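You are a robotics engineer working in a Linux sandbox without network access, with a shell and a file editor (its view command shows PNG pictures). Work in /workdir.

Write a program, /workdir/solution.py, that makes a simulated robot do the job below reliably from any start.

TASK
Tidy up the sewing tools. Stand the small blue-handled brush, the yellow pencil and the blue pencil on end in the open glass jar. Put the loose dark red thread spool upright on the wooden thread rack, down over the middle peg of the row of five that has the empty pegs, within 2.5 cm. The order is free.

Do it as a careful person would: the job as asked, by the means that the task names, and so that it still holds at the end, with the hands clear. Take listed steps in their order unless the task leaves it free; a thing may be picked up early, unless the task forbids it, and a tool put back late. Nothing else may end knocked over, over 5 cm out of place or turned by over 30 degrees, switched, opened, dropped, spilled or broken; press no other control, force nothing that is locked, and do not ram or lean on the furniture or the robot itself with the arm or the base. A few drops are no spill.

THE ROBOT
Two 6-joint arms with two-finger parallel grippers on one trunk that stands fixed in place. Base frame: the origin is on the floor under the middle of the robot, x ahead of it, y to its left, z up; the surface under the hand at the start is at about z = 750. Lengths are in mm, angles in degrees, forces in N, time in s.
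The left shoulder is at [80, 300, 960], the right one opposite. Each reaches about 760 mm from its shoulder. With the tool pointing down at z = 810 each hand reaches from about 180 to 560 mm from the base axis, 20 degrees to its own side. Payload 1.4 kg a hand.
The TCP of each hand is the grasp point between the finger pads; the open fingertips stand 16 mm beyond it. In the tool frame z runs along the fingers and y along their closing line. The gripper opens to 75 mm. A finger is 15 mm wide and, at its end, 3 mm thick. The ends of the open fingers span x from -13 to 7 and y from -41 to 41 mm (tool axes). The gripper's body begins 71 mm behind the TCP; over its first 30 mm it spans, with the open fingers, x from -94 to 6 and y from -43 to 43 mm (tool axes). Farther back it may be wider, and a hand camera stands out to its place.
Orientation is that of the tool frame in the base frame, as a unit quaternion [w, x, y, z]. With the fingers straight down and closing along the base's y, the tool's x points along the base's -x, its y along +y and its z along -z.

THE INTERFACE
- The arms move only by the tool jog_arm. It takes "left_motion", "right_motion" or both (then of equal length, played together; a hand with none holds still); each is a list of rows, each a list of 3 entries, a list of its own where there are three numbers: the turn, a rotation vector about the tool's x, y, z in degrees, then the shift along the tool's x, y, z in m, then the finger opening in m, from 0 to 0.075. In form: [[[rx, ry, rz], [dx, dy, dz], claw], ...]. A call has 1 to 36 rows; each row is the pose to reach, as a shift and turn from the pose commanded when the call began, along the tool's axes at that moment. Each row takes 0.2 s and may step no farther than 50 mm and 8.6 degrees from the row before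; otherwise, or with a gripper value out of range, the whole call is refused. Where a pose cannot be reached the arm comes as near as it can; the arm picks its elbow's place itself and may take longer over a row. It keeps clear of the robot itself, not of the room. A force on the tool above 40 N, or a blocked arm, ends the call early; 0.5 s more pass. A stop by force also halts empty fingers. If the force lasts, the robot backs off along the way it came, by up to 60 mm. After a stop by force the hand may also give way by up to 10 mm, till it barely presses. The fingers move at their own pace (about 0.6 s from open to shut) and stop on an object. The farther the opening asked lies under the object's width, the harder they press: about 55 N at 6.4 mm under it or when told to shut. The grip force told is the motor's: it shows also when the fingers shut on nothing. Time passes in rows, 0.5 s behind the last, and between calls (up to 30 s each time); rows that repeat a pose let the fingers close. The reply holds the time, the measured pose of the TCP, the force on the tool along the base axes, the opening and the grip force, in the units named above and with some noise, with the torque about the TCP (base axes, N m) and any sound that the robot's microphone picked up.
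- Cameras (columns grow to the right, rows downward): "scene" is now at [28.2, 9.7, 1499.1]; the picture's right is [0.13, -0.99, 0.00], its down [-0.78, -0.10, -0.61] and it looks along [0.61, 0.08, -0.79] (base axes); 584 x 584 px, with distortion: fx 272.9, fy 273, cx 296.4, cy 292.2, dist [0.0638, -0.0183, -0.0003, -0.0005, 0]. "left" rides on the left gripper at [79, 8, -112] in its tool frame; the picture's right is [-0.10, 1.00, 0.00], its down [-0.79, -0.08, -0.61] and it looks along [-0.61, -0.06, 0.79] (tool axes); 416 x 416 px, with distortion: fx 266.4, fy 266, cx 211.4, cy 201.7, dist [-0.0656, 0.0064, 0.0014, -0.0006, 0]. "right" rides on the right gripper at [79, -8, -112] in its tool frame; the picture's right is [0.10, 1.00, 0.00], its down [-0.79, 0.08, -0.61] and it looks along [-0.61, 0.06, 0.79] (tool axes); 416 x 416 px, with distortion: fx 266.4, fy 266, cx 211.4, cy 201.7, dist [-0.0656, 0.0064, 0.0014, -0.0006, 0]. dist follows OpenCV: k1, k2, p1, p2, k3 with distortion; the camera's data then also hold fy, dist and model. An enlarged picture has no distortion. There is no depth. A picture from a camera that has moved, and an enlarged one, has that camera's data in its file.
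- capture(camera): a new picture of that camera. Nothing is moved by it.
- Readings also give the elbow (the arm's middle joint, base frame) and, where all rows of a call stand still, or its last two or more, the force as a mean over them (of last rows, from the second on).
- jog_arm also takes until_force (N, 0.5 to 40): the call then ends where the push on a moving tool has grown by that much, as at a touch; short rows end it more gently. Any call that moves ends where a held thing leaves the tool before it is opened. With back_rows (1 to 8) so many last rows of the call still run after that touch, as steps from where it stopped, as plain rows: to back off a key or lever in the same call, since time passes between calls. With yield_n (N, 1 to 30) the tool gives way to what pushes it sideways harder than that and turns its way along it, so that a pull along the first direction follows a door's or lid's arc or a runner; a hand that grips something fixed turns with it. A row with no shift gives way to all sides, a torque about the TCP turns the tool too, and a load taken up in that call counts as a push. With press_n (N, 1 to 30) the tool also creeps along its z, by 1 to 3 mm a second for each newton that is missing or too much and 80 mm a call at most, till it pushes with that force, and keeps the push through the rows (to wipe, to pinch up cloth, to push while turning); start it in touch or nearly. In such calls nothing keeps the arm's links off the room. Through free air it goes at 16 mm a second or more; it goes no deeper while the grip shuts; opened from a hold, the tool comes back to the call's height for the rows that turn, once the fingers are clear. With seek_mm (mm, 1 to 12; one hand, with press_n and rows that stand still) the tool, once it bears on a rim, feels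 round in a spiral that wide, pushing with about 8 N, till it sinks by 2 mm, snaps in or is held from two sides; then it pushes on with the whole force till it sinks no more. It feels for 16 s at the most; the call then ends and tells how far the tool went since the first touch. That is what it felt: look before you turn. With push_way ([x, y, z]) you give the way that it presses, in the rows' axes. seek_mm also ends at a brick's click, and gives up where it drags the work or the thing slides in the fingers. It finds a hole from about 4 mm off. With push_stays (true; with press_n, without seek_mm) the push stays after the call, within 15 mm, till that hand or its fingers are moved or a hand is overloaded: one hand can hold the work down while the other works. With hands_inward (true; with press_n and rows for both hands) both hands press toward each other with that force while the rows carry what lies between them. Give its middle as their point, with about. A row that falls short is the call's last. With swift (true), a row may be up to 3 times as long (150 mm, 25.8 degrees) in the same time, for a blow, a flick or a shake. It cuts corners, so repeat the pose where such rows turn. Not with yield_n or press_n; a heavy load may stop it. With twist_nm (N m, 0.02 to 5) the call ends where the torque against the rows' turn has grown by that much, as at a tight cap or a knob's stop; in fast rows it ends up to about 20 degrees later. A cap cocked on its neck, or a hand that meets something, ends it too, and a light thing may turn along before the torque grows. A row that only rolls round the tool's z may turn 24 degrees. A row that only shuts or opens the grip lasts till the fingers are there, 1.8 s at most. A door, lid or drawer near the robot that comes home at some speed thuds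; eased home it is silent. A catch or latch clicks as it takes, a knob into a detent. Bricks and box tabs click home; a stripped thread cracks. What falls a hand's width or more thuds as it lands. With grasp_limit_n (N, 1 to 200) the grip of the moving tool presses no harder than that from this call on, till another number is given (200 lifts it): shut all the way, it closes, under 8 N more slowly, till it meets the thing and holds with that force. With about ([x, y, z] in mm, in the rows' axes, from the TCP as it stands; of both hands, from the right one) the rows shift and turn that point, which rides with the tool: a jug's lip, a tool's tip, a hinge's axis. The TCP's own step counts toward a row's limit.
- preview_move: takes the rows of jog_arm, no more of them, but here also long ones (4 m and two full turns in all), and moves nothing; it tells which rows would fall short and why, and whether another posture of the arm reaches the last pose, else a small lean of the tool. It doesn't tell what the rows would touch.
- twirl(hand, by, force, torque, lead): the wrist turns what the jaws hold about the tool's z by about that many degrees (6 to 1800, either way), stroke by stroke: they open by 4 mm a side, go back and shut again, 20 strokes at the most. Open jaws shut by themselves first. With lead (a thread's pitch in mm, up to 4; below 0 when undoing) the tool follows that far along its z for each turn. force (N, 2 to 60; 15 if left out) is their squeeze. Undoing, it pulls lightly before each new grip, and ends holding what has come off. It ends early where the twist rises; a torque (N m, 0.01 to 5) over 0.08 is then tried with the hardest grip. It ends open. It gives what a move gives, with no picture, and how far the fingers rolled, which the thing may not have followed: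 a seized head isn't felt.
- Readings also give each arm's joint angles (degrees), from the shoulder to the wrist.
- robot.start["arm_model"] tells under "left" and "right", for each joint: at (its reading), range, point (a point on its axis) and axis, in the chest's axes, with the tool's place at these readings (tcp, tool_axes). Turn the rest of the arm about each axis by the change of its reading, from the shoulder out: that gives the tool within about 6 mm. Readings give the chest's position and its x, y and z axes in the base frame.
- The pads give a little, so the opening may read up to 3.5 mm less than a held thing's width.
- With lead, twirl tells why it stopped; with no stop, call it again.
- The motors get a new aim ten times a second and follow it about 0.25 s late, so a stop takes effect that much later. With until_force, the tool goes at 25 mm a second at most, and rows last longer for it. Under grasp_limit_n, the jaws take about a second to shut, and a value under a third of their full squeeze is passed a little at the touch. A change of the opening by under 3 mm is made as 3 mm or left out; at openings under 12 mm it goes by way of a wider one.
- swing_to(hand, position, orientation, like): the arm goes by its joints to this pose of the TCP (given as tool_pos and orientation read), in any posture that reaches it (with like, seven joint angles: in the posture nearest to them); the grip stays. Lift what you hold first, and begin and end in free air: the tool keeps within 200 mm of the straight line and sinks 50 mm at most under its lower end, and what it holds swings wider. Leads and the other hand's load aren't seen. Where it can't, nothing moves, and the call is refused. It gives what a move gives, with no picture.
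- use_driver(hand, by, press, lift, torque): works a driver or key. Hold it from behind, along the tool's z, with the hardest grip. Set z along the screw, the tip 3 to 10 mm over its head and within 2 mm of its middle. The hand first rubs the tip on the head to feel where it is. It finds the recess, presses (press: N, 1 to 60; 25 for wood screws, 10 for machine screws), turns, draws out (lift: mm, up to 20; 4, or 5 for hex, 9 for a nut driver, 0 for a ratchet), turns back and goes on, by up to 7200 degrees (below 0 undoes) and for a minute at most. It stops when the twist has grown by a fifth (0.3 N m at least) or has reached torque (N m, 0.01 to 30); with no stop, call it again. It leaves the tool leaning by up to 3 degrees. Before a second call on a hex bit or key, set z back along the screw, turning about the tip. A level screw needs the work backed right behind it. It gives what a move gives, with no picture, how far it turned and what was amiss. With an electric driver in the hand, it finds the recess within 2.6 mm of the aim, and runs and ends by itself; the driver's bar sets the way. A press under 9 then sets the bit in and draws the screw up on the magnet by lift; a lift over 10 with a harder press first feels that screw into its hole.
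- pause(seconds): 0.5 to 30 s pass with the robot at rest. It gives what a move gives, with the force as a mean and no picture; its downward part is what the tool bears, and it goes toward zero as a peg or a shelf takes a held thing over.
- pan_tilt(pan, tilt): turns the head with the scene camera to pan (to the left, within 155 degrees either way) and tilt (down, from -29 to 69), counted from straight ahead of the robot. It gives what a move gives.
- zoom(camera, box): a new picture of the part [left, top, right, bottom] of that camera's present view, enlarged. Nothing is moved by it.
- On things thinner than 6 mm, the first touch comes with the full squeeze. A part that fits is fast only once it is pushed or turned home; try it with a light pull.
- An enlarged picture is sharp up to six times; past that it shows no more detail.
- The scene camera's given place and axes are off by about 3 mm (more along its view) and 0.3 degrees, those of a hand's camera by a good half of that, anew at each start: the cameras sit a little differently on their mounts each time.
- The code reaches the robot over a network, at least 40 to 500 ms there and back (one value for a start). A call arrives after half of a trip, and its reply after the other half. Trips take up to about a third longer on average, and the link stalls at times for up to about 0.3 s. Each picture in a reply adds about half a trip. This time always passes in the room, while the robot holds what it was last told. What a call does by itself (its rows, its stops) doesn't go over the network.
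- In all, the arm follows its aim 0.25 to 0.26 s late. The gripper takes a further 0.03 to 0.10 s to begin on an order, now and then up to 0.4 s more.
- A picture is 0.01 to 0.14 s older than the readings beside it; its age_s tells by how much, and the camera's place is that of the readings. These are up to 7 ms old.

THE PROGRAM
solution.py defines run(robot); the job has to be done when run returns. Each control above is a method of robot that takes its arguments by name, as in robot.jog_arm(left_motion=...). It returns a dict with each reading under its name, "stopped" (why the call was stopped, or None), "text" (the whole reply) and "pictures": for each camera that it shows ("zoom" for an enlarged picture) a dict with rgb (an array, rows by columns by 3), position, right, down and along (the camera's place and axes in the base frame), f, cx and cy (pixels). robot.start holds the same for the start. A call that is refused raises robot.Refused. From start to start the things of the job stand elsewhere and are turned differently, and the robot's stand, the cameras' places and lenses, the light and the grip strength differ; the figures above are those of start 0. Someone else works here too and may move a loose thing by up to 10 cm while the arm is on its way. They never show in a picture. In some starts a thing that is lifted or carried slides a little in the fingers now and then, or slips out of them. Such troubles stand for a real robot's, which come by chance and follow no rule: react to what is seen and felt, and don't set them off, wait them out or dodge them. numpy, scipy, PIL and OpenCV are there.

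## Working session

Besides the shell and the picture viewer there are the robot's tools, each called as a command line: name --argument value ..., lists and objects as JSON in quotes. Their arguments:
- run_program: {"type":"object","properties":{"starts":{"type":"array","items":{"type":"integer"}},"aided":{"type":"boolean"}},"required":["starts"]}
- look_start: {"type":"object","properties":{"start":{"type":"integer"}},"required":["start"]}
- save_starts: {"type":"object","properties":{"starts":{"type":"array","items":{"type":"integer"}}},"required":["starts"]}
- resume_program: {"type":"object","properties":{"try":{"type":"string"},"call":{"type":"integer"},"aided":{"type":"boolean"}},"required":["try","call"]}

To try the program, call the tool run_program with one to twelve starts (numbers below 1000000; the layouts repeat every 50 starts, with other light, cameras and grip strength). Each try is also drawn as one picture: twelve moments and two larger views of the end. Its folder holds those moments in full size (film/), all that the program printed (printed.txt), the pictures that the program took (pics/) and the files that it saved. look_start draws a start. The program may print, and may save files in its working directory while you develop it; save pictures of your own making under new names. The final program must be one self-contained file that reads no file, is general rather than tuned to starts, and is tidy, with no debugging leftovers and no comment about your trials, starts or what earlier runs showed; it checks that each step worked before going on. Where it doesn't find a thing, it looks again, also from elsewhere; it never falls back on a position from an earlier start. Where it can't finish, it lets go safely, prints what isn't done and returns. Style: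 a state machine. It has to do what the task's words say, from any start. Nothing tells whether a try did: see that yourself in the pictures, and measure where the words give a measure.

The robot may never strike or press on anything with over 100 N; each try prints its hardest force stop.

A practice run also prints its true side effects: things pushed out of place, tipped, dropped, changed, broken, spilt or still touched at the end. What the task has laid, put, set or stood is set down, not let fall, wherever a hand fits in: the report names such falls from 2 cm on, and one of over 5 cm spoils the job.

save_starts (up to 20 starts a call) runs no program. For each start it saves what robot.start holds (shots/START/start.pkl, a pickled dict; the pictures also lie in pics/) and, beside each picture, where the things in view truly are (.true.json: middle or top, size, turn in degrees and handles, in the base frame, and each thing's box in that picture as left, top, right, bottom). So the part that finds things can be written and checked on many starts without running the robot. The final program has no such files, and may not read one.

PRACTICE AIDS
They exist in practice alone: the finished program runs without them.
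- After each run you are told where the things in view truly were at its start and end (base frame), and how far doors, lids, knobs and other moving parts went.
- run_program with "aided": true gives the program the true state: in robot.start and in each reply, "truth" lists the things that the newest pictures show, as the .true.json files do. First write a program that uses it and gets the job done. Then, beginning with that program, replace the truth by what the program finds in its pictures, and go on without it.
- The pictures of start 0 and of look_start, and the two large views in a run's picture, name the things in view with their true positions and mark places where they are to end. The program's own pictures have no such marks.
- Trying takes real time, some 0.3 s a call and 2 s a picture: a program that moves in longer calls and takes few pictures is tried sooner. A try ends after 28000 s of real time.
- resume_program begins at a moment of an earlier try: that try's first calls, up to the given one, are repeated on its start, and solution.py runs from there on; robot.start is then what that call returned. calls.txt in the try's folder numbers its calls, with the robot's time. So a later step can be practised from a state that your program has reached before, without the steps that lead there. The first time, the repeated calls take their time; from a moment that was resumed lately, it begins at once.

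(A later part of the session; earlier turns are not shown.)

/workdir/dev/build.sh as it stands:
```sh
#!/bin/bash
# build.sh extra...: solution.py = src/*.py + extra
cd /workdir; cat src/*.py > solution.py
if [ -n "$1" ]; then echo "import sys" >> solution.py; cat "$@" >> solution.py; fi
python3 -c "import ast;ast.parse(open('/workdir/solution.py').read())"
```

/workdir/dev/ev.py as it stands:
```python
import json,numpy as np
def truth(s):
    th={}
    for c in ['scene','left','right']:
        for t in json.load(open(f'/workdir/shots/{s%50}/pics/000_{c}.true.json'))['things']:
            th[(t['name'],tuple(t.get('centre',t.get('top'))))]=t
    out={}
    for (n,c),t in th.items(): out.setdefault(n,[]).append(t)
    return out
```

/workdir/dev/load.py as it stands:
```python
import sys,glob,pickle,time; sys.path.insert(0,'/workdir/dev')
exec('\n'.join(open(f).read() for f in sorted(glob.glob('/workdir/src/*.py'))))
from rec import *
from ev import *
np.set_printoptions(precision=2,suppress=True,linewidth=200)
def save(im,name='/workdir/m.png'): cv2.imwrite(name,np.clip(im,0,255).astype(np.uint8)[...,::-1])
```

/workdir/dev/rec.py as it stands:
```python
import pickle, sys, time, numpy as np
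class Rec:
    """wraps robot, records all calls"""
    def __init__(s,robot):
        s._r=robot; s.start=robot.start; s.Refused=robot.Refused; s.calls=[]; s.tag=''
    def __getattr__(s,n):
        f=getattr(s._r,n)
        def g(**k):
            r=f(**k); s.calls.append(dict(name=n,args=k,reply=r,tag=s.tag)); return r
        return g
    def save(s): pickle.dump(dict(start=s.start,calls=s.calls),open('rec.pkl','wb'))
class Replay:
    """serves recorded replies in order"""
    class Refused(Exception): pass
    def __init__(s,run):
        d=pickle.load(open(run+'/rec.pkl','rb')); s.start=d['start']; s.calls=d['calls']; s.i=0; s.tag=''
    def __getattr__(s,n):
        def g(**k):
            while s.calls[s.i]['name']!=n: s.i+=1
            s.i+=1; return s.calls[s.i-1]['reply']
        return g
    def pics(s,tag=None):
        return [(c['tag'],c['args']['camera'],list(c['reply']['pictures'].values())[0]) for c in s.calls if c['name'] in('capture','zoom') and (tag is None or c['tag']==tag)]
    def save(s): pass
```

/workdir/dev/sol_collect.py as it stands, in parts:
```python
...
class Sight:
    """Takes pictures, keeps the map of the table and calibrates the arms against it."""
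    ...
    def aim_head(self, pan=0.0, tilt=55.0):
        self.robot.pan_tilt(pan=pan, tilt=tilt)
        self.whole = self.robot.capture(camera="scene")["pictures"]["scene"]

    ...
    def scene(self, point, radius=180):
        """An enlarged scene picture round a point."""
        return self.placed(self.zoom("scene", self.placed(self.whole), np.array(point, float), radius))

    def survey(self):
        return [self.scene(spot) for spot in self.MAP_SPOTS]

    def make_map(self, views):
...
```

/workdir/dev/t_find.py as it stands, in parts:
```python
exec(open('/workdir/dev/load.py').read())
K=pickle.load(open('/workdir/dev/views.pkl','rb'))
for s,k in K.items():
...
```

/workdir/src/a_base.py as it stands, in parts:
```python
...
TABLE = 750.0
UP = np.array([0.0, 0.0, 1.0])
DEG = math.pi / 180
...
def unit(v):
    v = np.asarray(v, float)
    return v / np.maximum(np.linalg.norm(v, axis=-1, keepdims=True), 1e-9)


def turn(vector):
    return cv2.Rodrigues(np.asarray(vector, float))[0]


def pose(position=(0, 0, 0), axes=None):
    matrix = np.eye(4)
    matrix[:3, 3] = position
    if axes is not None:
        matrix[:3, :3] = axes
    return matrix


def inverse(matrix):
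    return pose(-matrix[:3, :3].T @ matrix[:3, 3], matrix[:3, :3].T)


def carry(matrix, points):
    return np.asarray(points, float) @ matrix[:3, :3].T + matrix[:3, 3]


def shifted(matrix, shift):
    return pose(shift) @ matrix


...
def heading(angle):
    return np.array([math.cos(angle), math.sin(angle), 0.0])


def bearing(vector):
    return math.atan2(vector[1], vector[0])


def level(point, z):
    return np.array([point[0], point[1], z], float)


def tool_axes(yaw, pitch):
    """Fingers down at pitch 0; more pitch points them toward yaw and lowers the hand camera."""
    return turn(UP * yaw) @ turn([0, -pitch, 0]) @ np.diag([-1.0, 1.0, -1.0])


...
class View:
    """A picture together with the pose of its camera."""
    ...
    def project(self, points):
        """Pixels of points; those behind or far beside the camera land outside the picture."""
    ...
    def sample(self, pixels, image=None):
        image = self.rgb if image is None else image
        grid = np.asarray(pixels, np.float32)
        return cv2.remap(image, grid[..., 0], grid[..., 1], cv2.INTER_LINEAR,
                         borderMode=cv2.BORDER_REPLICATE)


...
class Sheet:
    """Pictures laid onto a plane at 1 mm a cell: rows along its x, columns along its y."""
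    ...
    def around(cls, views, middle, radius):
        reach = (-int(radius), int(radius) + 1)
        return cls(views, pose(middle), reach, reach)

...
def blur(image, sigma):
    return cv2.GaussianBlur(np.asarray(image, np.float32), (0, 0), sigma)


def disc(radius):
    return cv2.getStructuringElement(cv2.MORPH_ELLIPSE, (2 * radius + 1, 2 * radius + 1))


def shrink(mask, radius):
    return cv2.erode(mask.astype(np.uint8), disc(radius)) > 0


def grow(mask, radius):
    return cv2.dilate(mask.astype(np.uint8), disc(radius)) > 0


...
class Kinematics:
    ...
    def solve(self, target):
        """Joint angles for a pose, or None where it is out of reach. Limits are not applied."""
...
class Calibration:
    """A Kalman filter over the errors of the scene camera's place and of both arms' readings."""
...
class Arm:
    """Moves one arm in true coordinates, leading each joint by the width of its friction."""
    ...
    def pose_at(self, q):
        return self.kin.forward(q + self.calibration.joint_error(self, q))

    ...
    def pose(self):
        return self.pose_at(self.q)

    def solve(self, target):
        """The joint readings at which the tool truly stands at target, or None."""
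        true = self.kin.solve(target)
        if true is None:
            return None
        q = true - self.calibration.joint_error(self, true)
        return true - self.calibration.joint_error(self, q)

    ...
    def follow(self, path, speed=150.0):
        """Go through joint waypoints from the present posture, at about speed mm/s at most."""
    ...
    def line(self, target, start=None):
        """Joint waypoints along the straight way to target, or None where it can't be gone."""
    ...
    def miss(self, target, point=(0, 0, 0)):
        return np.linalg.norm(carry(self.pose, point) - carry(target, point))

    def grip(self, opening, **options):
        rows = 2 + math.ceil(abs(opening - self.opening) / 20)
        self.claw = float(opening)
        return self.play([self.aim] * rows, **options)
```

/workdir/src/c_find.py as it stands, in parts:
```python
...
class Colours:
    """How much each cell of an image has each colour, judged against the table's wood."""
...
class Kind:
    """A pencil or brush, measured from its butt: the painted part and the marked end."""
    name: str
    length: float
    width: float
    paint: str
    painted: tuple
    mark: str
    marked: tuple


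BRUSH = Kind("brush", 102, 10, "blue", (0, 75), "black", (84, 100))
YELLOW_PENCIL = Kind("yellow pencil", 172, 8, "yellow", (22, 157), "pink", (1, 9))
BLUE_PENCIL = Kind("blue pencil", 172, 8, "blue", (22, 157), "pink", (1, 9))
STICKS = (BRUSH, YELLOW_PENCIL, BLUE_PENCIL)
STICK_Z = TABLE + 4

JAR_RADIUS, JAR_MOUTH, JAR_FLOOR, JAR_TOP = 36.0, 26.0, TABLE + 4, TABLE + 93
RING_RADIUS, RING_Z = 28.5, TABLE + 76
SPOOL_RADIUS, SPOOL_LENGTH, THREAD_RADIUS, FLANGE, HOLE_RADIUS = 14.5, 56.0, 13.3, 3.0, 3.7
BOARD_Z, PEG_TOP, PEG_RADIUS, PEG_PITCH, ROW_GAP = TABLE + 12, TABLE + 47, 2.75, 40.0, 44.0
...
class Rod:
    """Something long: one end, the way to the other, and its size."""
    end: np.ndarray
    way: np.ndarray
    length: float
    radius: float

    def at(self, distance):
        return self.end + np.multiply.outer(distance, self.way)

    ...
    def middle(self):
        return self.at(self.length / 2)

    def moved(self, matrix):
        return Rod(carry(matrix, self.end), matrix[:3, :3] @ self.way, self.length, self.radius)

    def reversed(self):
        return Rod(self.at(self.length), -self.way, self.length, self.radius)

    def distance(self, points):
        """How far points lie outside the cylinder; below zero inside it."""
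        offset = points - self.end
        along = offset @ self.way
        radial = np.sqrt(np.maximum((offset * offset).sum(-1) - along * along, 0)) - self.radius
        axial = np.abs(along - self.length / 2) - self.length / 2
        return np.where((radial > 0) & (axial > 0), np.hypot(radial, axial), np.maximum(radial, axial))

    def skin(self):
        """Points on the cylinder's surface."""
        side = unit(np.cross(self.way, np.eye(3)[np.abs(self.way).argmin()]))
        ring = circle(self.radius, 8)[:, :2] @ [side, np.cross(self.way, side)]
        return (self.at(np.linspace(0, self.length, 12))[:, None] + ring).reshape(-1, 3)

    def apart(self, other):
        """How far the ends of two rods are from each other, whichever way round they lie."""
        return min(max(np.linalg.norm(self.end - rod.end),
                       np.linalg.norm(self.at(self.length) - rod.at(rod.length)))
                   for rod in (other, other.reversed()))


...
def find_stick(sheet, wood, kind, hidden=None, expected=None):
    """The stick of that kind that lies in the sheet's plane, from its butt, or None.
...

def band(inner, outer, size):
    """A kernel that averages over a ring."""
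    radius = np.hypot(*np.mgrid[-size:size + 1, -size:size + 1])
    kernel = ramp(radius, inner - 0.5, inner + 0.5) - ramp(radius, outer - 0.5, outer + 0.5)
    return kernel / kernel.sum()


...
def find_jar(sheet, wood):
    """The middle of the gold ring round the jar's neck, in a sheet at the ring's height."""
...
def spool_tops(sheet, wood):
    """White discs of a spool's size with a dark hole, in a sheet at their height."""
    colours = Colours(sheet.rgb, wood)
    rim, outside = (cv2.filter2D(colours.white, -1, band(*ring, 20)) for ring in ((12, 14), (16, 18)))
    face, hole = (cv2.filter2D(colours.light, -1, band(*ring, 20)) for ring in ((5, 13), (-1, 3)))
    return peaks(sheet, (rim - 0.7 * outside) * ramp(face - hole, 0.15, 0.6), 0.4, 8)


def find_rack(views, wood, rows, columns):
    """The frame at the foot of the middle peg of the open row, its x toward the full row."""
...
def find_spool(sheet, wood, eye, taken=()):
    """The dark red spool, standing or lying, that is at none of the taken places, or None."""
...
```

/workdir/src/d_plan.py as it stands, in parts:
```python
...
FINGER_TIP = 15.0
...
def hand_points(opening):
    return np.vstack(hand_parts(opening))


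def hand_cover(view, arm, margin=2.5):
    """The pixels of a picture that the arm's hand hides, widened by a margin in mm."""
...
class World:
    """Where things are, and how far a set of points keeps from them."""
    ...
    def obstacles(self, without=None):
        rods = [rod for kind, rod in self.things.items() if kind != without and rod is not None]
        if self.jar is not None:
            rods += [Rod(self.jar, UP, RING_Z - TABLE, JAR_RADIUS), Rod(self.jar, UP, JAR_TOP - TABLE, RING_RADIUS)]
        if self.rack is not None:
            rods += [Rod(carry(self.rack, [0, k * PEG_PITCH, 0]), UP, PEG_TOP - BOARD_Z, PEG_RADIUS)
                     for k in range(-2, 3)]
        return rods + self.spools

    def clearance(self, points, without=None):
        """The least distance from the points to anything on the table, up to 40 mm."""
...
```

View /workdir/m.png

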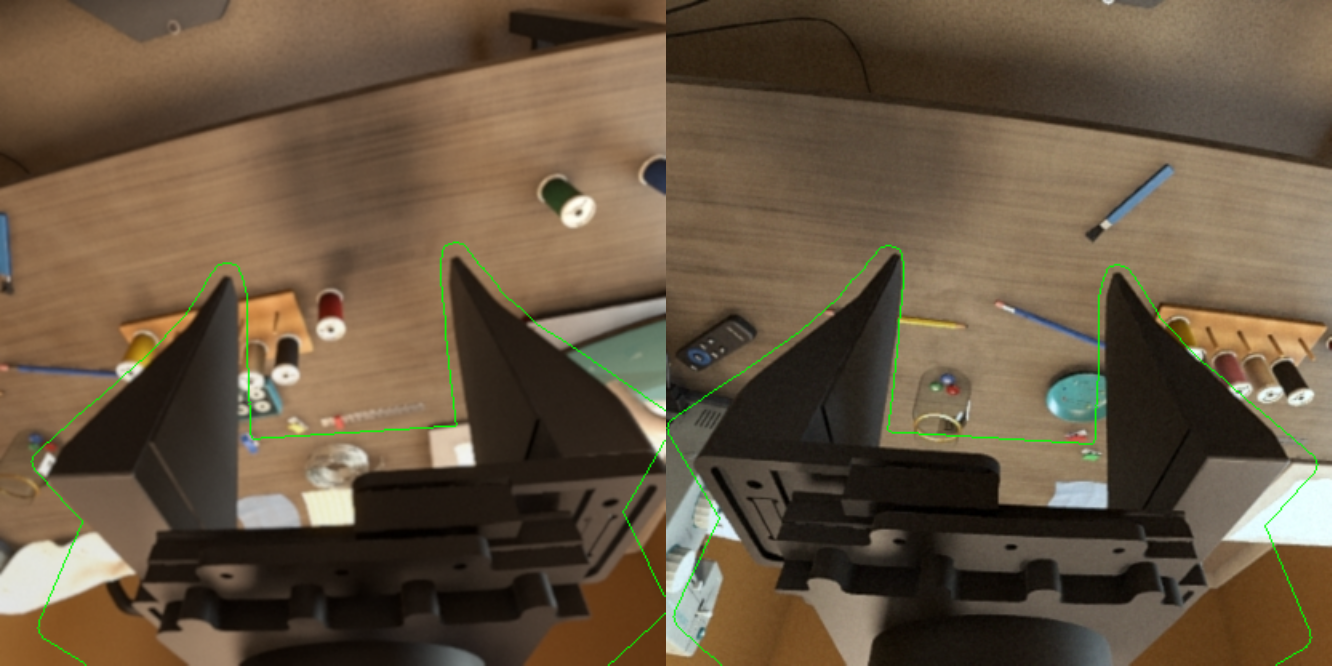

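```bash
cd /workdir && python3 - <<'E'
s=open('src/c_find.py').read()
s=s.replace('''    length: float
    radius: float

    def at''','''    length: float
    radius: float
    bore: float = -math.inf

    def at''')
s=s.replace('''"""Something long: one end, the way to the other, and its size."""''','''"""A cylinder or tube: one end, the way to the other, and its size."""''')
s=s.replace('''        radial = np.sqrt(np.maximum((offset * offset).sum(-1) - along * along, 0)) - self.radius
''','''        out = np.sqrt(np.maximum((offset * offset).sum(-1) - along * along, 0))
        radial = np.maximum(out - self.radius, self.bore - out)
''')
s=s.replace("np.linspace(0, self.length, 12)","np.arange(0, self.length + 1, self.length / round(self.length / 7))")
s=s.replace('''    paint: str
    painted: tuple
    mark: str
    marked: tuple
''','''    paint: str = ""
    painted: tuple = ()
    mark: str = ""
    marked: tuple = ()
''')
s=s.replace('''"""A pencil or brush, measured from its butt: the painted part and the marked end."""''','''"""A thing to tidy. A stick has a painted part and a marked end, measured from its butt."""''')
s=s.replace('''STICKS = (BRUSH''','''SPOOL = Kind("spool", 56, 29)
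STICKS = (BRUSH''')
s=s.replace("JAR_RADIUS, JAR_MOUTH, JAR_FLOOR, JAR_TOP = 36.0, 26.0,","JAR_RADIUS, JAR_MOUTH, JAR_FLOOR, JAR_TOP = 36.0, 24.0,")
open('src/c_find.py','w').write(s)
s=open('src/d_plan.py').read()
s=s.replace('''            rods += [Rod(self.jar, UP, RING_Z - TABLE, JAR_RADIUS), Rod(self.jar, UP, JAR_TOP - TABLE, RING_RADIUS)]
''','''            rods += [Rod(self.jar, UP, RING_Z - TABLE, JAR_RADIUS, JAR_RADIUS - 4),
                     Rod(level(self.jar, RING_Z - 8), UP, JAR_TOP - RING_Z + 8, RING_RADIUS, JAR_MOUTH)]
''')
s+='''

def choose(candidates):
    """Of (merit, plan) pairs the first with full merit, else the best above zero, else (0, None)."""
    best = (0.0, None)
    for candidate in candidates:
        if candidate[0] > best[0]:
            best = candidate
        if best[0] >= 1:
            break
    return best


def foot_first(held):
    """A held rod, measured from the end that is to go down."""
    return held if held.way @ [1, 0, 0.7] < 0 else held.reversed()


@dataclass
class Visit:
    """A tool pose where the hand closes or opens, and the pose from which it is approached."""
    arm: Arm
    over: np.ndarray
    down: np.ndarray
    opening: int


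class Planner:
    """Chooses grasps, places and ways that keep clear of things and of the joints' limits."""

    SIDE_LIMIT = 620.0
    REACHES = {BRUSH: (88, 93), YELLOW_PENCIL: (128, 115, 142, 155), BLUE_PENCIL: (128, 115, 142, 155),
               SPOOL: (36, 42)}

    def __init__(self, world, sight):
        self.world, self.sight = world, sight

    def ease(self, visit, kind):
        """1 or more where a visit is comfortable, 0 or less where it can't be made."""
        poses = [visit.down, (visit.down + visit.over) / 2, visit.over]
        room = min(visit.arm.kin.room(visit.arm.solve(p)) for p in poses[::2])
        if room < 2:
            return 0.0
        hand = hand_points(visit.opening)
        bulk = carry(visit.down, hand[hand[:, 2] < -55])
        gap = min(self.world.clearance(carry(p, hand), kind) for p in poses)
        return min((room - 2) / 7, (gap - 1.5) / 6, (bulk[:, 2].min() - TABLE - 12) / 12,
                   (self.SIDE_LIMIT - np.abs(bulk[:, 1]).max()) / 20)

    def grasps(self, arm, kind, rod, reaches):
        """Visits that take the rod where it lies or stands, the handiest first."""
        if abs(rod.way[2]) > 0.7:
            for yaw, pitch, spare in itertools.product((0, -20, 20, -45, 45, -75, 75), (25, 15), (30, 14)):
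                down = pose(rod.middle + UP * (rod.length / 2 - 16), tool_axes(yaw * DEG, pitch * DEG))
                yield Visit(arm, shifted(down, UP * 50), down, round(kind.width + spare))
            return
        pitches = (-35, -28) if kind is SPOOL else (-15, -25, -5, -32, 5)
        for pitch, reach, spare, lying in itertools.product(pitches, reaches, (24, 13), (rod, rod.reversed())):
            axes = tool_axes(bearing(lying.way), pitch * DEG)
            tip = pose(lying.at(reach), axes)
            lowest = carry(tip, [[-4, 0, 0], [6.5, 0, 0]])[:, 2].min()
            beyond = (lowest - TABLE - (4 if kind is SPOOL else 0)) / -axes[2, 2]
            down = tip @ pose([0, 0, beyond - FINGER_TIP])
            yield Visit(arm, shifted(down, UP * 55), down, round(kind.width + spare))

    @staticmethod
    def standing(held, foot, yaw, lean):
        """The tool pose that stands a held rod on foot, leaning away from the hand."""
        rod = foot_first(held)
        axes = tool_axes(yaw, math.atan2(rod.way[2], -rod.way[0]) + math.pi / 2 - lean)
        return pose(foot - axes @ rod.end, axes)

    def jar_visits(self, arm, kind, held):
        feet = [(-4, 0), (-10, 0)] if kind is BRUSH else [(-10, 9), (-10, -9), (-14, 0), (-4, 12), (-4, -12), (-20, 0)]
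        for yaw, lean, (ahead, left) in itertools.product((25, 40, 12, 55, 0, 70, -15, -35), (10, 15, 5), feet):
            foot = carry(pose(level(self.world.jar, JAR_FLOOR + 3), turn(UP * yaw * DEG)), [ahead, left, 0])
            down = self.standing(held, foot, yaw * DEG, lean * DEG)
            rod = foot_first(held).moved(down)
            visit = Visit(arm, shifted(down, rod.way * (JAR_TOP - JAR_FLOOR + 22)), down, round(kind.width + 10))
            ease = self.ease(visit, kind)
            if ease > 0:
                bare = Rod(rod.end, rod.way, rod.length + 60, rod.radius).skin()
                broadside = abs(down[:3, 1] @ unit(rod.middle - self.sight.map_eye[:3, 3]))
                ease = min(ease, max(0.05, (self.world.clearance(bare, kind) + 3) / 9), 0.3 + 2 * broadside)
            yield ease, visit

    def peg_visits(self, arm, kind, held):
        for yaw in (0, -15, 15, -30, 30):
            down = self.standing(held, self.world.rack[:3, 3], bearing(self.world.rack[:3, 0]) + yaw * DEG, 0)
            visit = Visit(arm, shifted(down, UP * (PEG_TOP - BOARD_Z + 25)), down, round(kind.width + 12))
            yield self.ease(visit, kind), visit

    def delivery(self, arm, kind, held):
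        """The best visit that leaves a held thing where it belongs, with its merit."""
        return choose((self.peg_visits if kind is SPOOL else self.jar_visits)(arm, kind, held))

    def direct(self, arm, kind, rod, known=None):
        """The best grasp from which the thing can go straight to its place, with its merit."""
        known = {} if known is None else known

        def rated():
            for visit in self.grasps(arm, kind, rod, self.REACHES[kind]):
                ease = self.ease(visit, kind)
                if ease > 0:
                    held = foot_first(rod.moved(inverse(visit.down)))
                    key = tuple(np.rint(np.r_[held.end, 50 * held.way]))
                    if key not in known:
                        known[key] = self.delivery(arm, kind, held)[0]
                    yield min(ease, known[key]), visit

        return choose(rated())
'''
open('src/d_plan.py','w').write(s)
E
cat > dev/t_plan.py <<'E'
exec(open('/workdir/dev/load.py').read())
R=Replay('/workdir/runs/008_start1'); cal=Calibration(); A={s:Arm(R,s,cal) for s in('left','right')}
class S: map_eye=pose([28,0,1499])
def world_of(s):
    T=truth(s); W=World(); W.jar=level(T['button jar'][0]['centre'],TABLE); W.rack=pose(T['free thread peg'][0]['top'])
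    def rod(t,k): w=heading(t['yaw']*DEG); return Rod(np.array(t['centre'])-w*k.length/2,w,k.length,k.width/2)
    W.things[BRUSH]=rod(T['lint brush'][0],BRUSH)
    for t,k in zip(T['pencil'],(BLUE_PENCIL,YELLOW_PENCIL)): W.things[k]=rod(t,k)
    W.things[SPOOL]=Rod(level(W.rack[:3,3]+[2,140,0],TABLE),UP,56,14.5)
    W.spools=[Rod(carry(W.rack,[44,40*k,0]),UP,56,14.5) for k in range(-2,3)]+[Rod(carry(W.rack,[0,-80,0]),UP,56,14.5)]
    return W
def ang(T): 
    f=np.cross(T[:3,1],UP); return round(bearing(f)/DEG), round(math.atan2(T[:3,2]@f,-T[2,2])/DEG)
if __name__=='__main__':
  for s in range(30):
    W=world_of(s); P=Planner(W,S); out=[]; t=time.time()
    for k in list(W.things):
        a=A['left' if k is SPOOL else 'right']; rod=W.things[k]; m,v=P.direct(a,k,rod)
        if v is None: out.append('NONE'.ljust(34))
        else:
            held=rod.moved(inverse(v.down)); m2,g=P.delivery(a,k,held); ff=foot_first(held)
            out.append(f"{min(m,1):.1f} {'B' if ff is held else 'T'}{ang(v.down)} s{np.linalg.norm(ff.end):.0f} o{v.opening} {ang(g.down)}".ljust(34))
        W.things[k]=None
    print(f'{s:2}',*out,'%.1fs'%(time.time()-t))
E
python3 dev/t_plan.py
```

```text
 0 NONE                               0.1 T(-98, -32) s162 o32 (25, 53)  NONE                               1.0 B(0, 25) s40 o59 (0, 25)       0.2s
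 1 1.0 B(-34, -15) s97 o34 (25, 65)   0.1 T(-109, -32) s162 o32 (25, 53) 1.0 B(90, -15) s132 o32 (25, 65)   1.0 B(0, 25) s40 o59 (0, 25)       0.2s
 2 0.7 B(42, -5) s95 o23 (-35, 75)    NONE                               1.0 B(-9, 5) s115 o32 (25, 85)     1.0 B(0, 25) s40 o59 (0, 25)       0.8s
 3 1.0 B(139, -15) s97 o34 (25, 65)   1.0 T(-1, -5) s129 o32 (25, 75)    NONE                               1.0 B(0, 25) s40 o59 (0, 25)       0.2s
 4 1.0 B(-76, -15) s97 o34 (25, 65)   1.0 B(103, -15) s132 o32 (25, 65)  1.0 B(119, -15) s132 o32 (25, 65)  1.0 B(0, 25) s40 o59 (0, 25)       0.1s
 5 NONE                               1.0 B(82, -15) s132 o32 (25, 65)   1.0 B(78, -15) s132 o32 (25, 65)   1.0 B(0, 25) s40 o59 (0, 25)       0.0s
 6 0.7 B(85, -5) s95 o34 (70, 75)     1.0 T(84, 5) s115 o32 (25, 85)     1.0 B(-24, 5) s128 o32 (25, 85)    1.0 B(0, 25) s40 o59 (0, 25)       0.7s
 7 0.7 B(2, -15) s97 o34 (25, 65)     1.0 T(6, 5) s128 o32 (25, 85)      1.0 B(-19, -5) s129 o32 (25, 75)   1.0 B(0, 25) s40 o59 (0, 25)       0.6s
 8 1.0 T(143, -15) s97 o34 (25, 65)   1.0 T(-79, -15) s132 o32 (25, 65)  NONE                               1.0 B(0, 25) s40 o59 (0, 25)       0.2s
 9 1.0 B(-88, -15) s97 o34 (25, 65)   1.0 B(-76, -15) s132 o21 (25, 65)  1.0 T(-112, -15) s132 o32 (25, 65) 1.0 B(0, 25) s40 o59 (0, 25)       0.2s
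10 1.0 T(58, -15) s97 o34 (25, 65)    NONE                               1.0 T(110, -15) s132 o32 (25, 70)  1.0 B(0, 25) s40 o59 (0, 25)       0.2s
11 1.0 B(-55, -15) s97 o34 (25, 65)   1.0 B(-101, -15) s132 o32 (25, 65) NONE                               1.0 B(0, 25) s40 o59 (0, 25)       0.2s
12 1.0 B(-50, -15) s97 o34 (25, 65)   1.0 T(-90, -25) s148 o32 (25, 55)  1.0 B(106, -15) s132 o32 (25, 65)  1.0 B(0, 25) s40 o59 (0, 25)       0.2s
13 1.0 B(147, -15) s97 o34 (25, 65)   1.0 T(82, -15) s132 o32 (25, 65)   NONE                               1.0 B(0, 25) s40 o59 (0, 25)       0.2s
14 1.0 B(95, -15) s97 o34 (25, 65)    NONE                               1.0 B(99, -15) s132 o32 (25, 65)   1.0 B(0, 25) s40 o59 (0, 25)       0.3s
15 1.0 T(-14, -15) s97 o34 (25, 65)   1.0 T(-90, -15) s132 o32 (25, 65)  1.0 T(-86, -15) s132 o32 (25, 65)  1.0 B(0, 25) s40 o59 (0, 25)       0.2s
16 0.2 T(59, 5) s93 o34 (0, 80)       0.8 B(2, 5) s115 o32 (25, 85)      NONE                               1.0 B(0, 25) s40 o59 (0, 25)       0.4s
17 0.2 T(34, 5) s93 o34 (0, 80)       1.0 T(139, -15) s132 o32 (25, 65)  1.0 T(90, -15) s132 o32 (25, 65)   1.0 B(0, 25) s40 o59 (0, 25)       0.4s
18 1.0 B(-85, -15) s97 o34 (12, 65)   1.0 B(-81, -15) s132 o32 (25, 70)  NONE                               1.0 B(0, 25) s40 o59 (0, 25)       0.7s
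19 1.0 B(-31, -15) s97 o34 (25, 65)   1.0 T(-87, -15) s132 o32 (25, 65)  NONE                               1.0 B(0, 25) s40 o59 (0, 25)       0.2s
20 1.0 B(117, -15) s97 o34 (25, 65)   1.0 T(-90, -15) s132 o32 (25, 65)  1.0 B(24, 5) s128 o32 (25, 85)     1.0 B(0, 25) s40 o59 (0, 25)       0.2s
21 1.0 B(-22, -15) s97 o34 (25, 65)   1.0 T(-90, -15) s132 o32 (25, 65)  1.0 B(-98, -5) s129 o32 (25, 75)   1.0 B(0, 25) s40 o59 (0, 25)       0.2s
22 1.0 B(139, -15) s97 o34 (25, 65)   1.0 T(-90, -15) s132 o32 (25, 65)  1.0 B(0, 25) s40 o59 (0, 25)       0.1s
23 NONE                               1.0 B(66, -5) s129 o32 (25, 75)    NONE                               1.0 B(0, 25) s40 o59 (0, 25)       0.1s
24 1.0 T(41, -15) s97 o23 (25, 65)    1.0 T(8, -5) s129 o32 (25, 75)     1.0 B(-23, -15) s132 o32 (25, 65)  1.0 B(0, 25) s40 o59 (0, 25)       0.2s
25 1.0 B(141, -15) s97 o34 (25, 65)   1.0 T(-86, -15) s132 o32 (25, 65)  1.0 T(-100, -5) s129 o32 (25, 75)  1.0 B(0, 25) s40 o59 (0, 25)       0.3s
26 NONE                               0.2 B(10, 5) s115 o32 (25, 85)     NONE                               1.0 B(0, 25) s40 o59 (0, 25)       0.1s
27 1.0 B(-81, -15) s97 o34 (25, 65)   1.0 T(79, 5) s115 o32 (25, 85)     1.0 T(112, -15) s132 o32 (25, 65)  1.0 B(0, 25) s40 o59 (0, 25)       0.3s
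28 NONE                               1.0 B(154, -15) s132 o32 (25, 65)  1.0 B(-98, -15) s132 o32 (25, 65)  1.0 B(0, 25) s40 o59 (0, 25)       0.1s
29 1.0 B(20, -15) s97 o34 (25, 65)    NONE                               1.0 T(-11, -5) s129 o32 (25, 75)   1.0 B(0, 25) s40 o59 (0, 25)       0.2s
```

```bash
cd /workdir && python3 - <<'E'
s=open('src/d_plan.py').read()
s=s.replace('''    def grasps(self, arm, kind, rod, reaches):''','''    def grasps(self, arm, kind, rod, pitches, reaches):''')
s=s.replace('''        pitches = (-35, -28) if kind is SPOOL else (-15, -25, -5, -32, 5)
''','')
s=s.replace('''            for visit in self.grasps(arm, kind, rod, self.REACHES[kind]):''','''            pitches = (-35, -28) if kind is SPOOL else (-15, -25, -5, 5)
            for visit in self.grasps(arm, kind, rod, pitches, self.REACHES[kind]):''')
s=s.replace("YELLOW_PENCIL: (128, 115, 142, 155), BLUE_PENCIL: (128, 115, 142, 155)","YELLOW_PENCIL: (128, 115, 142), BLUE_PENCIL: (128, 115, 142)")
s+='''
    def resting_places(self, arm, kind, rod):
        """Places on bare wood from which that arm could take the rod straight to its goal."""
        bare, known = shrink(self.sight.map_bare | ~grow(~shrink(self.sight.map_bare, 1), 0) , 0), {}
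        bare = cv2.morphologyEx(self.sight.map_bare.astype(np.uint8), cv2.MORPH_CLOSE, disc(9))
        bare = shrink(bare, 30)
        spots = [level((x, y * arm.kin.sense), rod.middle[2])
                 for x in range(340, 521, 20) for y in range(-400, 61, 25)]
        for spot in sorted(spots, key=lambda p: np.linalg.norm(p - rod.middle) + abs(p[0] - 420)):
            for way in (heading(angle * DEG) for angle in (90, 60, 120, 30, 150)):
                place = Rod(spot - way * rod.length / 2, way, rod.length, rod.radius)
                skin = place.skin()
                if (self.sight.map.at(bare, skin).all() and self.world.clearance(skin, kind) > 25
                        and self.direct(arm, kind, place, known)[0] >= 1):
                    yield place

    def detour(self, arms, kind, rod):
        """A grasp and a place to lay the thing down so that the first arm can take it from there."""
        places = list(itertools.islice(self.resting_places(arms[0], kind, rod), 60))
        reaches = np.array([0.5, 0.62, 0.38, 0.75, 0.25, 0.88, 0.12]) * rod.length

        def rated():
            for arm in arms:
                for visit in self.grasps(arm, kind, rod, (0, 15, -15, 30, 45), reaches):
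                    ease = self.ease(visit, kind)
                    if ease > 0:
                        merit, rest = choose((self.ease(rest, kind), rest) for rest in
                                             (visit.moved(slide(rod, lying)) for place in places
                                              for lying in (place, place.reversed())))
                        yield min(ease, merit), (visit, rest)

        return choose(rated())

    def route(self, arm, target, held=None, kind=None):
        """Joint waypoints to target that keep hand and load clear of everything, or None."""
        start, points = arm.pose, hand_points(round(max(arm.opening, arm.claw)))
        if held is not None:
            points = np.vstack([points, held.skin()])

        def gap(tool):
            placed = carry(tool, points)
            return min(self.world.clearance(placed, kind), placed[:, 2].min() - TABLE)

        least = min(20, gap(start) - 1.5, gap(target) - 1.5)
        for leave, arrive in sorted(itertools.product((0, 35, 80, 140), repeat=2), key=sum):
            high = shifted(target, UP * arrive)
            rise, fall = arm.line(shifted(start, UP * leave)), arm.line(target, high)
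            if rise is None or fall is None or arm.solve(high) is None:
                continue
            path = [*rise, *np.linspace(rise[-1], arm.solve(high), 30)[1:], *fall]
            if all(arm.kin.room(q) > 0 and gap(arm.pose_at(q)) > least for q in path[1:]):
                return path
        return None
'''
s=s.replace('''        bare, known = shrink(self.sight.map_bare | ~grow(~shrink(self.sight.map_bare, 1), 0) , 0), {}
        bare = cv2.morphologyEx(self.sight.map_bare.astype(np.uint8), cv2.MORPH_CLOSE, disc(9))
        bare = shrink(bare, 30)
''','''        bare, known = shrink(grow(self.sight.map_bare, 9), 40), {}
''')
s=s.replace('''    opening: int

''','''    opening: int

    def moved(self, matrix):
        return Visit(self.arm, matrix @ self.over, matrix @ self.down, self.opening)

''')
s=s.replace('''def foot_first(held):''','''def slide(rod, place):
    """The motion over the table that takes a rod to a place."""
    spin = turn(UP * (bearing(place.way) - bearing(rod.way)) * (abs(rod.way[2]) < 0.7))
    return pose(level(place.middle - spin @ rod.middle, 0), spin)


def foot_first(held):''')
open('src/d_plan.py','w').write(s)

s=open('src/c_find.py').read()
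s=s.replace('''def band(inner''','''def find_standing(looks, kind, jar):
    """The stick of that kind that stands in the jar, seen in (view, wood) pairs, and its score."""
    def spots(radius, z):
        grid = np.array([(x, y, 0.0) for x in range(-30, 31, 3) for y in range(-30, 31, 3)])
        return level(jar, z) + grid[np.linalg.norm(grid, axis=1) <= radius]

    feet, mouths = spots(JAR_RADIUS - 5, JAR_FLOOR + 2), spots(JAR_MOUTH, JAR_TOP)
    ways = unit(mouths[:, None] - feet)
    along = np.linspace(*kind.painted, 18)[1:-1]
    scores = np.zeros((2, *ways.shape[:2]))
    for view, wood in looks:
        scale = view.focal[0] / np.linalg.norm(jar - view.eye)
        paint = getattr(Colours(view.rgb, wood), kind.paint)
        paint = blur(cv2.morphologyEx(paint, cv2.MORPH_TOPHAT, disc(round(8 * scale))), 1.2 * scale)
        for flipped, distances in enumerate((along, kind.length - along)):
            for distance in distances:
                scores[flipped] += view.sample(view.project(feet + distance * ways), paint)
    flipped, i, j = np.unravel_index(scores.argmax(), scores.shape)
    rod = Rod(feet[j], ways[i, j], kind.length, kind.width / 2)
    return rod.reversed() if flipped else rod, scores.max() / len(along) / len(looks)


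def band(inner''')
open('src/c_find.py','w').write(s)
E
cat > src/e_job.py <<'E'


# ------------------------------------------------------------------------- the state machine

class Setback(Exception):
    """A step didn't work out. The state machine recovers and looks again."""


def need(condition, complaint):
    if not condition:
        raise Setback(complaint)


class Job:
    """Each state is a method that does one step, checks it and returns the next state."""

    ORDER = (*STICKS, SPOOL)
    ATTEMPTS = 8
    CALIBRATION_STOPS = [(420, -260, 905, 0, 0), (430, -200, 890, 70, -15), (420, -300, 885, -60, -15),
                         (470, -270, 900, 20, 35)]

    def __init__(self, robot):
        self.robot = robot
        calibration = Calibration()
        self.left, self.right = (Arm(robot, side, calibration) for side in ("left", "right"))
        self.sight, self.world = Sight(robot, calibration), World()
        self.planner = Planner(self.world, self.sight)
        self.attempts = dict.fromkeys(self.ORDER, 0)
        self.done = set()
        self.kind = self.arm = self.visit = self.rest = self.held = self.side_look = None

    def run(self):
        state = self.prepare
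        while state is not None:
            try:
                state = state()
            except (Setback, self.robot.Refused) as setback:
                print(f"{state.__name__}: {setback}")
                state = self.recover

    # ----- moves

    def travel(self, arm, target):
        held = self.held if arm is self.arm else None
        path = self.planner.route(arm, target, held, self.kind if held else None)
        need(path is not None, "no clear way")
        need(arm.follow(path), f"stopped on the way ({arm.reply['stopped']})")

    def glide(self, target, speed=80.0):
        need(self.arm.glide(target, speed), f"stopped short ({self.arm.reply['stopped']})")

    @staticmethod
    def station(arm, x, y, z, yaw, pitch):
        """A pose given for the right arm, mirrored for the left."""
        return pose([x, y * arm.kin.sense, z], tool_axes(yaw * arm.kin.sense * DEG, pitch * DEG))

    def park(self):
        for arm in (self.right, self.left):
            home = self.station(arm, 230, -470, 1000, -45, 10)
            if arm.miss(home) > 30:
                self.travel(arm, home)

    def holding(self):
        return self.kind.width - 6 < self.arm.opening < self.kind.width + 3

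    # ----- states

    def prepare(self):
        self.park()
        self.sight.aim_head()
        self.sight.make_map(self.sight.survey())
        for arm in (self.left, self.right):
            for stop in self.CALIBRATION_STOPS:
                self.travel(arm, self.station(arm, *stop))
                self.sight.hand(arm)
            self.park()
        return self.look

    def look(self):
        """With the arms out of the way, find everything and see what is done."""
        self.park()
        world, wood = self.world, self.sight.wood["scene"]
        views = self.sight.survey()
        area = Sight.MAP_ROWS, Sight.MAP_COLUMNS
        world.jar = find_jar(Sheet(views, pose(UP * RING_Z), *area), wood)
        world.rack = find_rack(views, wood, *area)
        tops = spool_tops(Sheet(views, pose(UP * (BOARD_Z + SPOOL_LENGTH)), *area), wood)
        world.spools = [Rod(level(top, TABLE), UP, top[2] - TABLE, SPOOL_RADIUS) for top in tops
                        if (abs(carry(inverse(world.rack), top)[:2] - [22, 0]) < [30, 90]).all()]
        sheet = Sheet(views, pose(UP * STICK_Z), *area)
        looks = [(self.sight.scene(level(world.jar, JAR_TOP), 130), wood)]
        looks += [self.side_look] if self.side_look else []
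        for kind in STICKS:
            if kind in self.done:
                world.things[kind], score = find_standing(looks, kind, world.jar)
                print(kind.name, "standing", score, world.things[kind], world.jar)
            else:
                world.things[kind] = find_stick(sheet, wood, kind)
        world.things[SPOOL] = find_spool(sheet, wood, views[0].eye, [rod.end for rod in world.spools])
        return self.select

    def select(self):
        """Choose the next thing, and how to take it."""
        for kind in self.ORDER:
            rod = self.world.things[kind]
            if kind in self.done or rod is None or self.attempts[kind] >= self.ATTEMPTS:
                continue
            arms = (self.left, self.right) if kind is SPOOL else (self.right, self.left)
            merit, visit = self.planner.direct(arms[0], kind, rod)
            rest = None
            if merit < 0.6:
                other, plan = self.planner.detour(arms, kind, rod)
                if other > merit:
                    visit, rest = plan
            if visit is not None:
                self.attempts[kind] += 1
                self.kind, self.arm, self.visit, self.rest = kind, visit.arm, visit, rest
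                return self.approach
        return self.finish

    def approach(self):
        self.arm.claw = self.visit.opening + 20
        self.travel(self.arm, self.visit.over)
        return self.confirm

    def confirm(self):
        """See from just above that the thing still lies there, and centre the grasp on it."""
        arm, kind, expected = self.arm, self.kind, self.world.things[self.kind]
        view, _ = self.sight.hand(arm)
        sheet = Sheet.around([view], level(expected.middle, STICK_Z), 150)
        if kind is SPOOL:
            rod = find_spool(sheet, self.sight.wood[arm.side], view.eye, [r.end for r in self.world.spools])
        else:
            hidden = view.sample(view.project(sheet.points), hand_cover(view, arm)) > 0
            rod = find_stick(sheet, self.sight.wood[arm.side], kind, hidden, expected)
        print("confirm", rod, expected)
        need(rod is not None and rod.apart(expected) < 12, f"the {kind.name} is no longer there")
        self.world.things[kind] = rod
        self.visit = self.visit.moved(slide(expected, rod))
        return self.grasp

    def grasp(self):
        arm, visit = self.arm, self.visit
        arm.claw = visit.opening
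        self.glide(shifted(visit.down, UP * 12 if self.kind is not SPOOL else UP * 45))
        self.glide(shifted(visit.down, -UP * 2 * (self.kind is not SPOOL)), 50)
        print("down", (inverse(visit.down) @ arm.pose)[:3, 3], arm.pose[2, 3] - visit.down[2, 3])
        arm.grip(0)
        print("gripped", arm.opening)
        need(self.holding(), f"the fingers closed to {arm.opening:.1f} mm")
        self.held = self.world.things[self.kind].moved(inverse(arm.pose))
        self.held.end[1], self.held.way = 0.0, unit(self.held.way * [1, 0, 1])
        self.glide(visit.over)
        need(self.holding(), f"the {self.kind.name} slipped out")
        return self.lay_down if self.rest else self.bring

    def lay_down(self):
        self.travel(self.arm, self.rest.over)
        self.glide(self.rest.down, 50)
        self.arm.grip(self.rest.opening)
        self.held = None
        self.glide(self.rest.over)
        return self.look

    def bring(self):
        self.visit = self.planner.delivery(self.arm, self.kind, self.held)[1]
        need(self.visit is not None, f"no way to put the {self.kind.name} in its place")
        self.travel(self.arm, self.visit.over)
        return self.thread if self.kind is SPOOL else self.inspect

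    def inspect(self):
        """Over the jar, see how the stick sits in the fingers."""
        arm, wood = self.arm, self.sight.wood["scene"]
        expected = self.held.moved(arm.pose)
        view = self.sight.scene(foot_first(self.held).moved(arm.pose).at(20), 150)
        plane = arm.pose @ pose(self.held.middle, turn([math.pi / 2, 0, 0]))
        sheet = Sheet([view], plane, (-150, 151), (-150, 151))
        hidden = view.sample(view.project(sheet.points), hand_cover(view, arm, 0)) > 0
        rod = find_stick(sheet, wood, self.kind, hidden, expected)
        print("inspect", arm.opening, rod and (rod.moved(inverse(arm.pose)), rod.apart(expected)), self.held,
              find_jar(Sheet.around([view], level(self.world.jar, RING_Z), 150), wood), self.world.jar)
        return self.insert

    def insert(self):
        arm, visit = self.arm, self.visit
        for part in (0.3, 0.55, 0.8, 1.0):
            target = visit.over + part * (visit.down - visit.over)
            self.glide(target, 60)
            print("insert", arm.pose[:3, 3] - target[:3, 3], arm.reply[arm.side + "_force"])
            need(arm.miss(target) < 7, f"the {self.kind.name} met something")
        return self.release

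    def thread(self):
        return self.finish

    def release(self):
        arm = self.arm
        self.world.things[self.kind] = self.held.moved(arm.pose)
        arm.grip(self.visit.opening)
        self.held = None
        self.glide(arm.pose @ pose([0, 0, -80]))
        arm.grip(70)
        self.side_look = self.sight.hand(arm)[0], self.sight.wood[arm.side]
        self.done.add(self.kind)
        return self.look

    def recover(self):
        if self.held is not None and self.holding():
            return None
        self.held = None
        self.arm.grip(self.visit.opening)
        self.arm.glide(shifted(self.arm.pose, UP * 40))
        return self.look

    def finish(self):
        return None


def run(robot):
    Job(robot).run()
E
cat > dev/wrap.py <<'E'
sys.path.insert(0,'/workdir/dev')
from rec import *
import traceback
np.set_printoptions(precision=1,suppress=True,linewidth=200)
Rod.__repr__=lambda r:f"Rod({r.end} {r.way*100})"
def _ang(T):
    f=np.cross(T[:3,1],UP); return round(bearing(f)/DEG), round(math.atan2(T[:3,2]@f,-T[2,2])/DEG)
def _trace(name):
    f=getattr(Job,name)
    @functools.wraps(f)
    def g(self):
        self.robot.tag=name+':'+(self.kind.name if self.kind else '')
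        print(f"[{len(self.robot.calls)}] {name} {self.kind.name if self.kind else ''}"+(f" {self.arm.side} {self.visit.down[:3,3]} {_ang(self.visit.down)} o{self.visit.opening} {'REST '+str(self.rest.down[:3,3]) if self.rest else ''}" if name in('approach','insert','thread') else ''))
        sys.stdout.flush()
        return f(self)
    setattr(Job,name,g)
for _n in 'prepare calibrate look search select approach confirm grasp lay_down bring inspect insert thread release recover finish'.split():
    if hasattr(Job,_n): _trace(_n)
def run(robot):
    if not isinstance(robot,Replay): sys.stdout=open('out.txt','w'); robot=Rec(robot)
    try: globals().get('main',lambda r:Job(r).run())(robot)
    except Exception: traceback.print_exc(file=sys.stdout); raise
    finally: robot.save(); sys.stdout.flush()
E
dev/build.sh dev/wrap.py && cat >> dev/t_plan.py <<'E'
E
python3 - <<'E'
exec(open('/workdir/dev/t_plan.py').read().replace("__name__=='__main__'","0"))
K=pickle.load(open('/workdir/dev/views.pkl','rb'))
for s in (5,8,16,29):
    Sg=Sight(R,cal); Sg.make_map([View(*v) for v in K[s]['V']]); W=world_of(s); P=Planner(W,Sg)
    for k in STICKS:
        rod=W.things[k]; t=time.time(); m,v=P.direct(A['right'],k,rod)
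        if m<.6:
            m2,pl=P.detour((A['right'],A['left']),k,rod); print(s,k.name,m,m2,pl and (pl[0].arm.side,pl[0].down[:3,3],ang(pl[0].down),pl[1].down[:3,3],ang(pl[1].down)),time.time()-t)
        W.things[k]=None
E
```

```text
5 brush 0.0 1.2345771794931764 ('right', array([ 447.14, -125.54,  765.  ]), (52, 0), array([ 479.38, -108.57,  765.  ]), (120, 0)) 3.7014923095703125
8 yellow pencil 0.0 1.2649188117553283 ('right', array([ 513.39, -290.74,  766.17]), (9, 15), array([ 420.  , -298.9 ,  766.17]), (90, 15)) 1.2008259296417236
16 brush 0.2311627476929088 1.3677796635752357 ('right', array([ 493., -148.,  765.]), (59, 0), array([ 420., -150.,  765.]), (-90, 0)) 4.132146835327148
16 yellow pencil 0.0 2.078740512878312 ('right', array([ 526.46, -330.42,  765.  ]), (-49, 0), array([ 420.  , -370.64,  765.  ]), (90, 0)) 0.6997284889221191
29 blue pencil 0.0 1.3204620144399744 ('right', array([369.73,  62.53, 765.  ]), (99, 0), array([401.5 ,  12.76, 765.  ]), (120, 0)) 0.7781381607055664
```

run_program --starts '[1,5]'

```text
start 1: the program ran to its end; ended at 518 s after 351 calls; force stops 0; side effects: none; picture: runs/009_start1/film.png
truly, at the start (base frame, mm): lint brush middle [364.0, -58.0, 753.0], turned -34.0 degrees; button jar middle [658.0, -227.0, 796.0], turned 140.0 degrees; pencil middle [531.0, -91.0, 754.0], turned 71.0 degrees; pencil middle [546.0, -291.0, 754.0], turned 90.0 degrees; thread spool middle [500.0, 260.0, 778.0], turned 90.0 degrees; free thread peg top [498.0, 120.0, 762.0], turned -90.0 degrees; thread spool middle [420.0, 500.0, 778.0], turned 90.0 degrees; thread spool middle [542.0, 200.0, 790.0], turned 129.0 degrees; thread spool middle [542.0, 160.0, 790.0], turned 46.0 degrees; thread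 spool middle [542.0, 120.0, 790.0], turned -161.0 degrees; thread spool middle [498.0, 40.0, 790.0], turned -61.0 degrees; thread stand middle [520.0, 120.0, 773.0], turned -90.0 degrees; thread spool middle [542.0, 80.0, 790.0], turned -27.0 degrees; thread spool middle [420.0, 600.0, 778.0], turned 90.0 degrees; thread spool middle [542.0, 40.0, 790.0], turned -136.0 degrees; bobbin middle [618.0, 135.0, 760.0], turned 90.0 degrees
truly, at the end (base frame, mm): lint brush middle [364.0, -58.0, 753.0], turned -34.0 degrees; button jar middle [658.0, -227.0, 796.0], turned 140.0 degrees; pencil middle [673.0, -215.0, 838.0], turned 3.0 degrees; pencil middle [670.0, -224.0, 829.0], turned -159.0 degrees; thread spool middle [500.0, 260.0, 778.0], turned 90.0 degrees; free thread peg top [498.0, 120.0, 762.0], turned -90.0 degrees; thread spool middle [420.0, 500.0, 778.0], turned 90.0 degrees; thread spool middle [420.0, 600.0, 778.0], turned 90.0 degrees; monitor middle [535.0, -780.0, 962.0], turned 90.0 degrees
truly, parts that move: bobbin box lid turns from 0 (shut) to 120 (open) degrees: -0 at the start, -0 to -0 on the way, -0 at the end; remote button one slides from 0 (shut) to 2 (open) mm: -0 at the start, -0 to -0 on the way, -0 at the end; remote button two slides from 0 (shut) to 2 (open) mm: -0 at the start, -0 to -0 on the way, -0 at the end; handwheel turns from 0 (shut) to 360 (open) degrees: 0 at the start, 0 to 0 on the way, 0 at the end; stitch length dial turns from 0 (shut) to 240 (open) degrees: 150 at the start, 150 to 150 on the way, 150 at the end; stitch dial turns from 0 (shut) to 180 (open) degrees: 0 at the start, 0 to 0 on the way, 0 at the end; green clip jaw turns from 0 (shut) to 32 (open) degrees: -0 at the start, -0 to -0 on the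 way, -0 at the end

start 5: the program ran to its end; ended at 410 s after 262 calls; force stops 0; side effects: none; picture: runs/009_start5/film.png
truly, at the start (base frame, mm): lint brush middle [471.0, -95.0, 753.0], turned 52.0 degrees; button jar middle [657.0, -250.0, 796.0], turned -39.0 degrees; pencil middle [395.0, -139.0, 754.0], turned 82.0 degrees; pencil middle [457.0, -308.0, 754.0], turned 78.0 degrees; thread spool middle [500.0, 210.0, 778.0], turned 90.0 degrees; free thread peg top [498.0, 70.0, 762.0], turned -90.0 degrees; thread spool middle [420.0, 450.0, 778.0], turned 90.0 degrees; thread spool middle [498.0, -10.0, 790.0], turned -61.0 degrees; thread spool middle [542.0, 150.0, 790.0], turned 129.0 degrees; thread spool middle [420.0, 550.0, 778.0], turned 90.0 degrees; thread spool middle [542.0, 110.0, 790.0], turned 46.0 degrees; thread spool middle [542.0, -10.0, 790.0], turned -136.0 degrees; thread spool middle [542.0, 70.0, 790.0], turned -161.0 degrees; thread spool middle [542.0, 30.0, 790.0], turned -27.0 degrees; thread stand middle [520.0, 70.0, 773.0], turned -90.0 degrees
truly, at the end (base frame, mm): lint brush middle [653.0, -251.0, 800.0], turned -145.0 degrees; button jar middle [657.0, -250.0, 796.0], turned -39.0 degrees; pencil middle [656.0, -247.0, 837.0], turned -35.0 degrees; pencil middle [676.0, -246.0, 838.0], turned 45.0 degrees; thread spool middle [500.0, 210.0, 778.0], turned 90.0 degrees; free thread peg top [498.0, 70.0, 762.0], turned -90.0 degrees; thread spool middle [420.0, 450.0, 778.0], turned 90.0 degrees; thread spool middle [420.0, 550.0, 778.0], turned 90.0 degrees
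truly, parts that move: green clip jaw turns from 0 (shut) to 32 (open) degrees: -0 at the start, -0 to -0 on the way, -0 at the end; red clip jaw turns from 0 (shut) to 32 (open) degrees: -0 at the start, -0 to -0 on the way, -0 at the end
```

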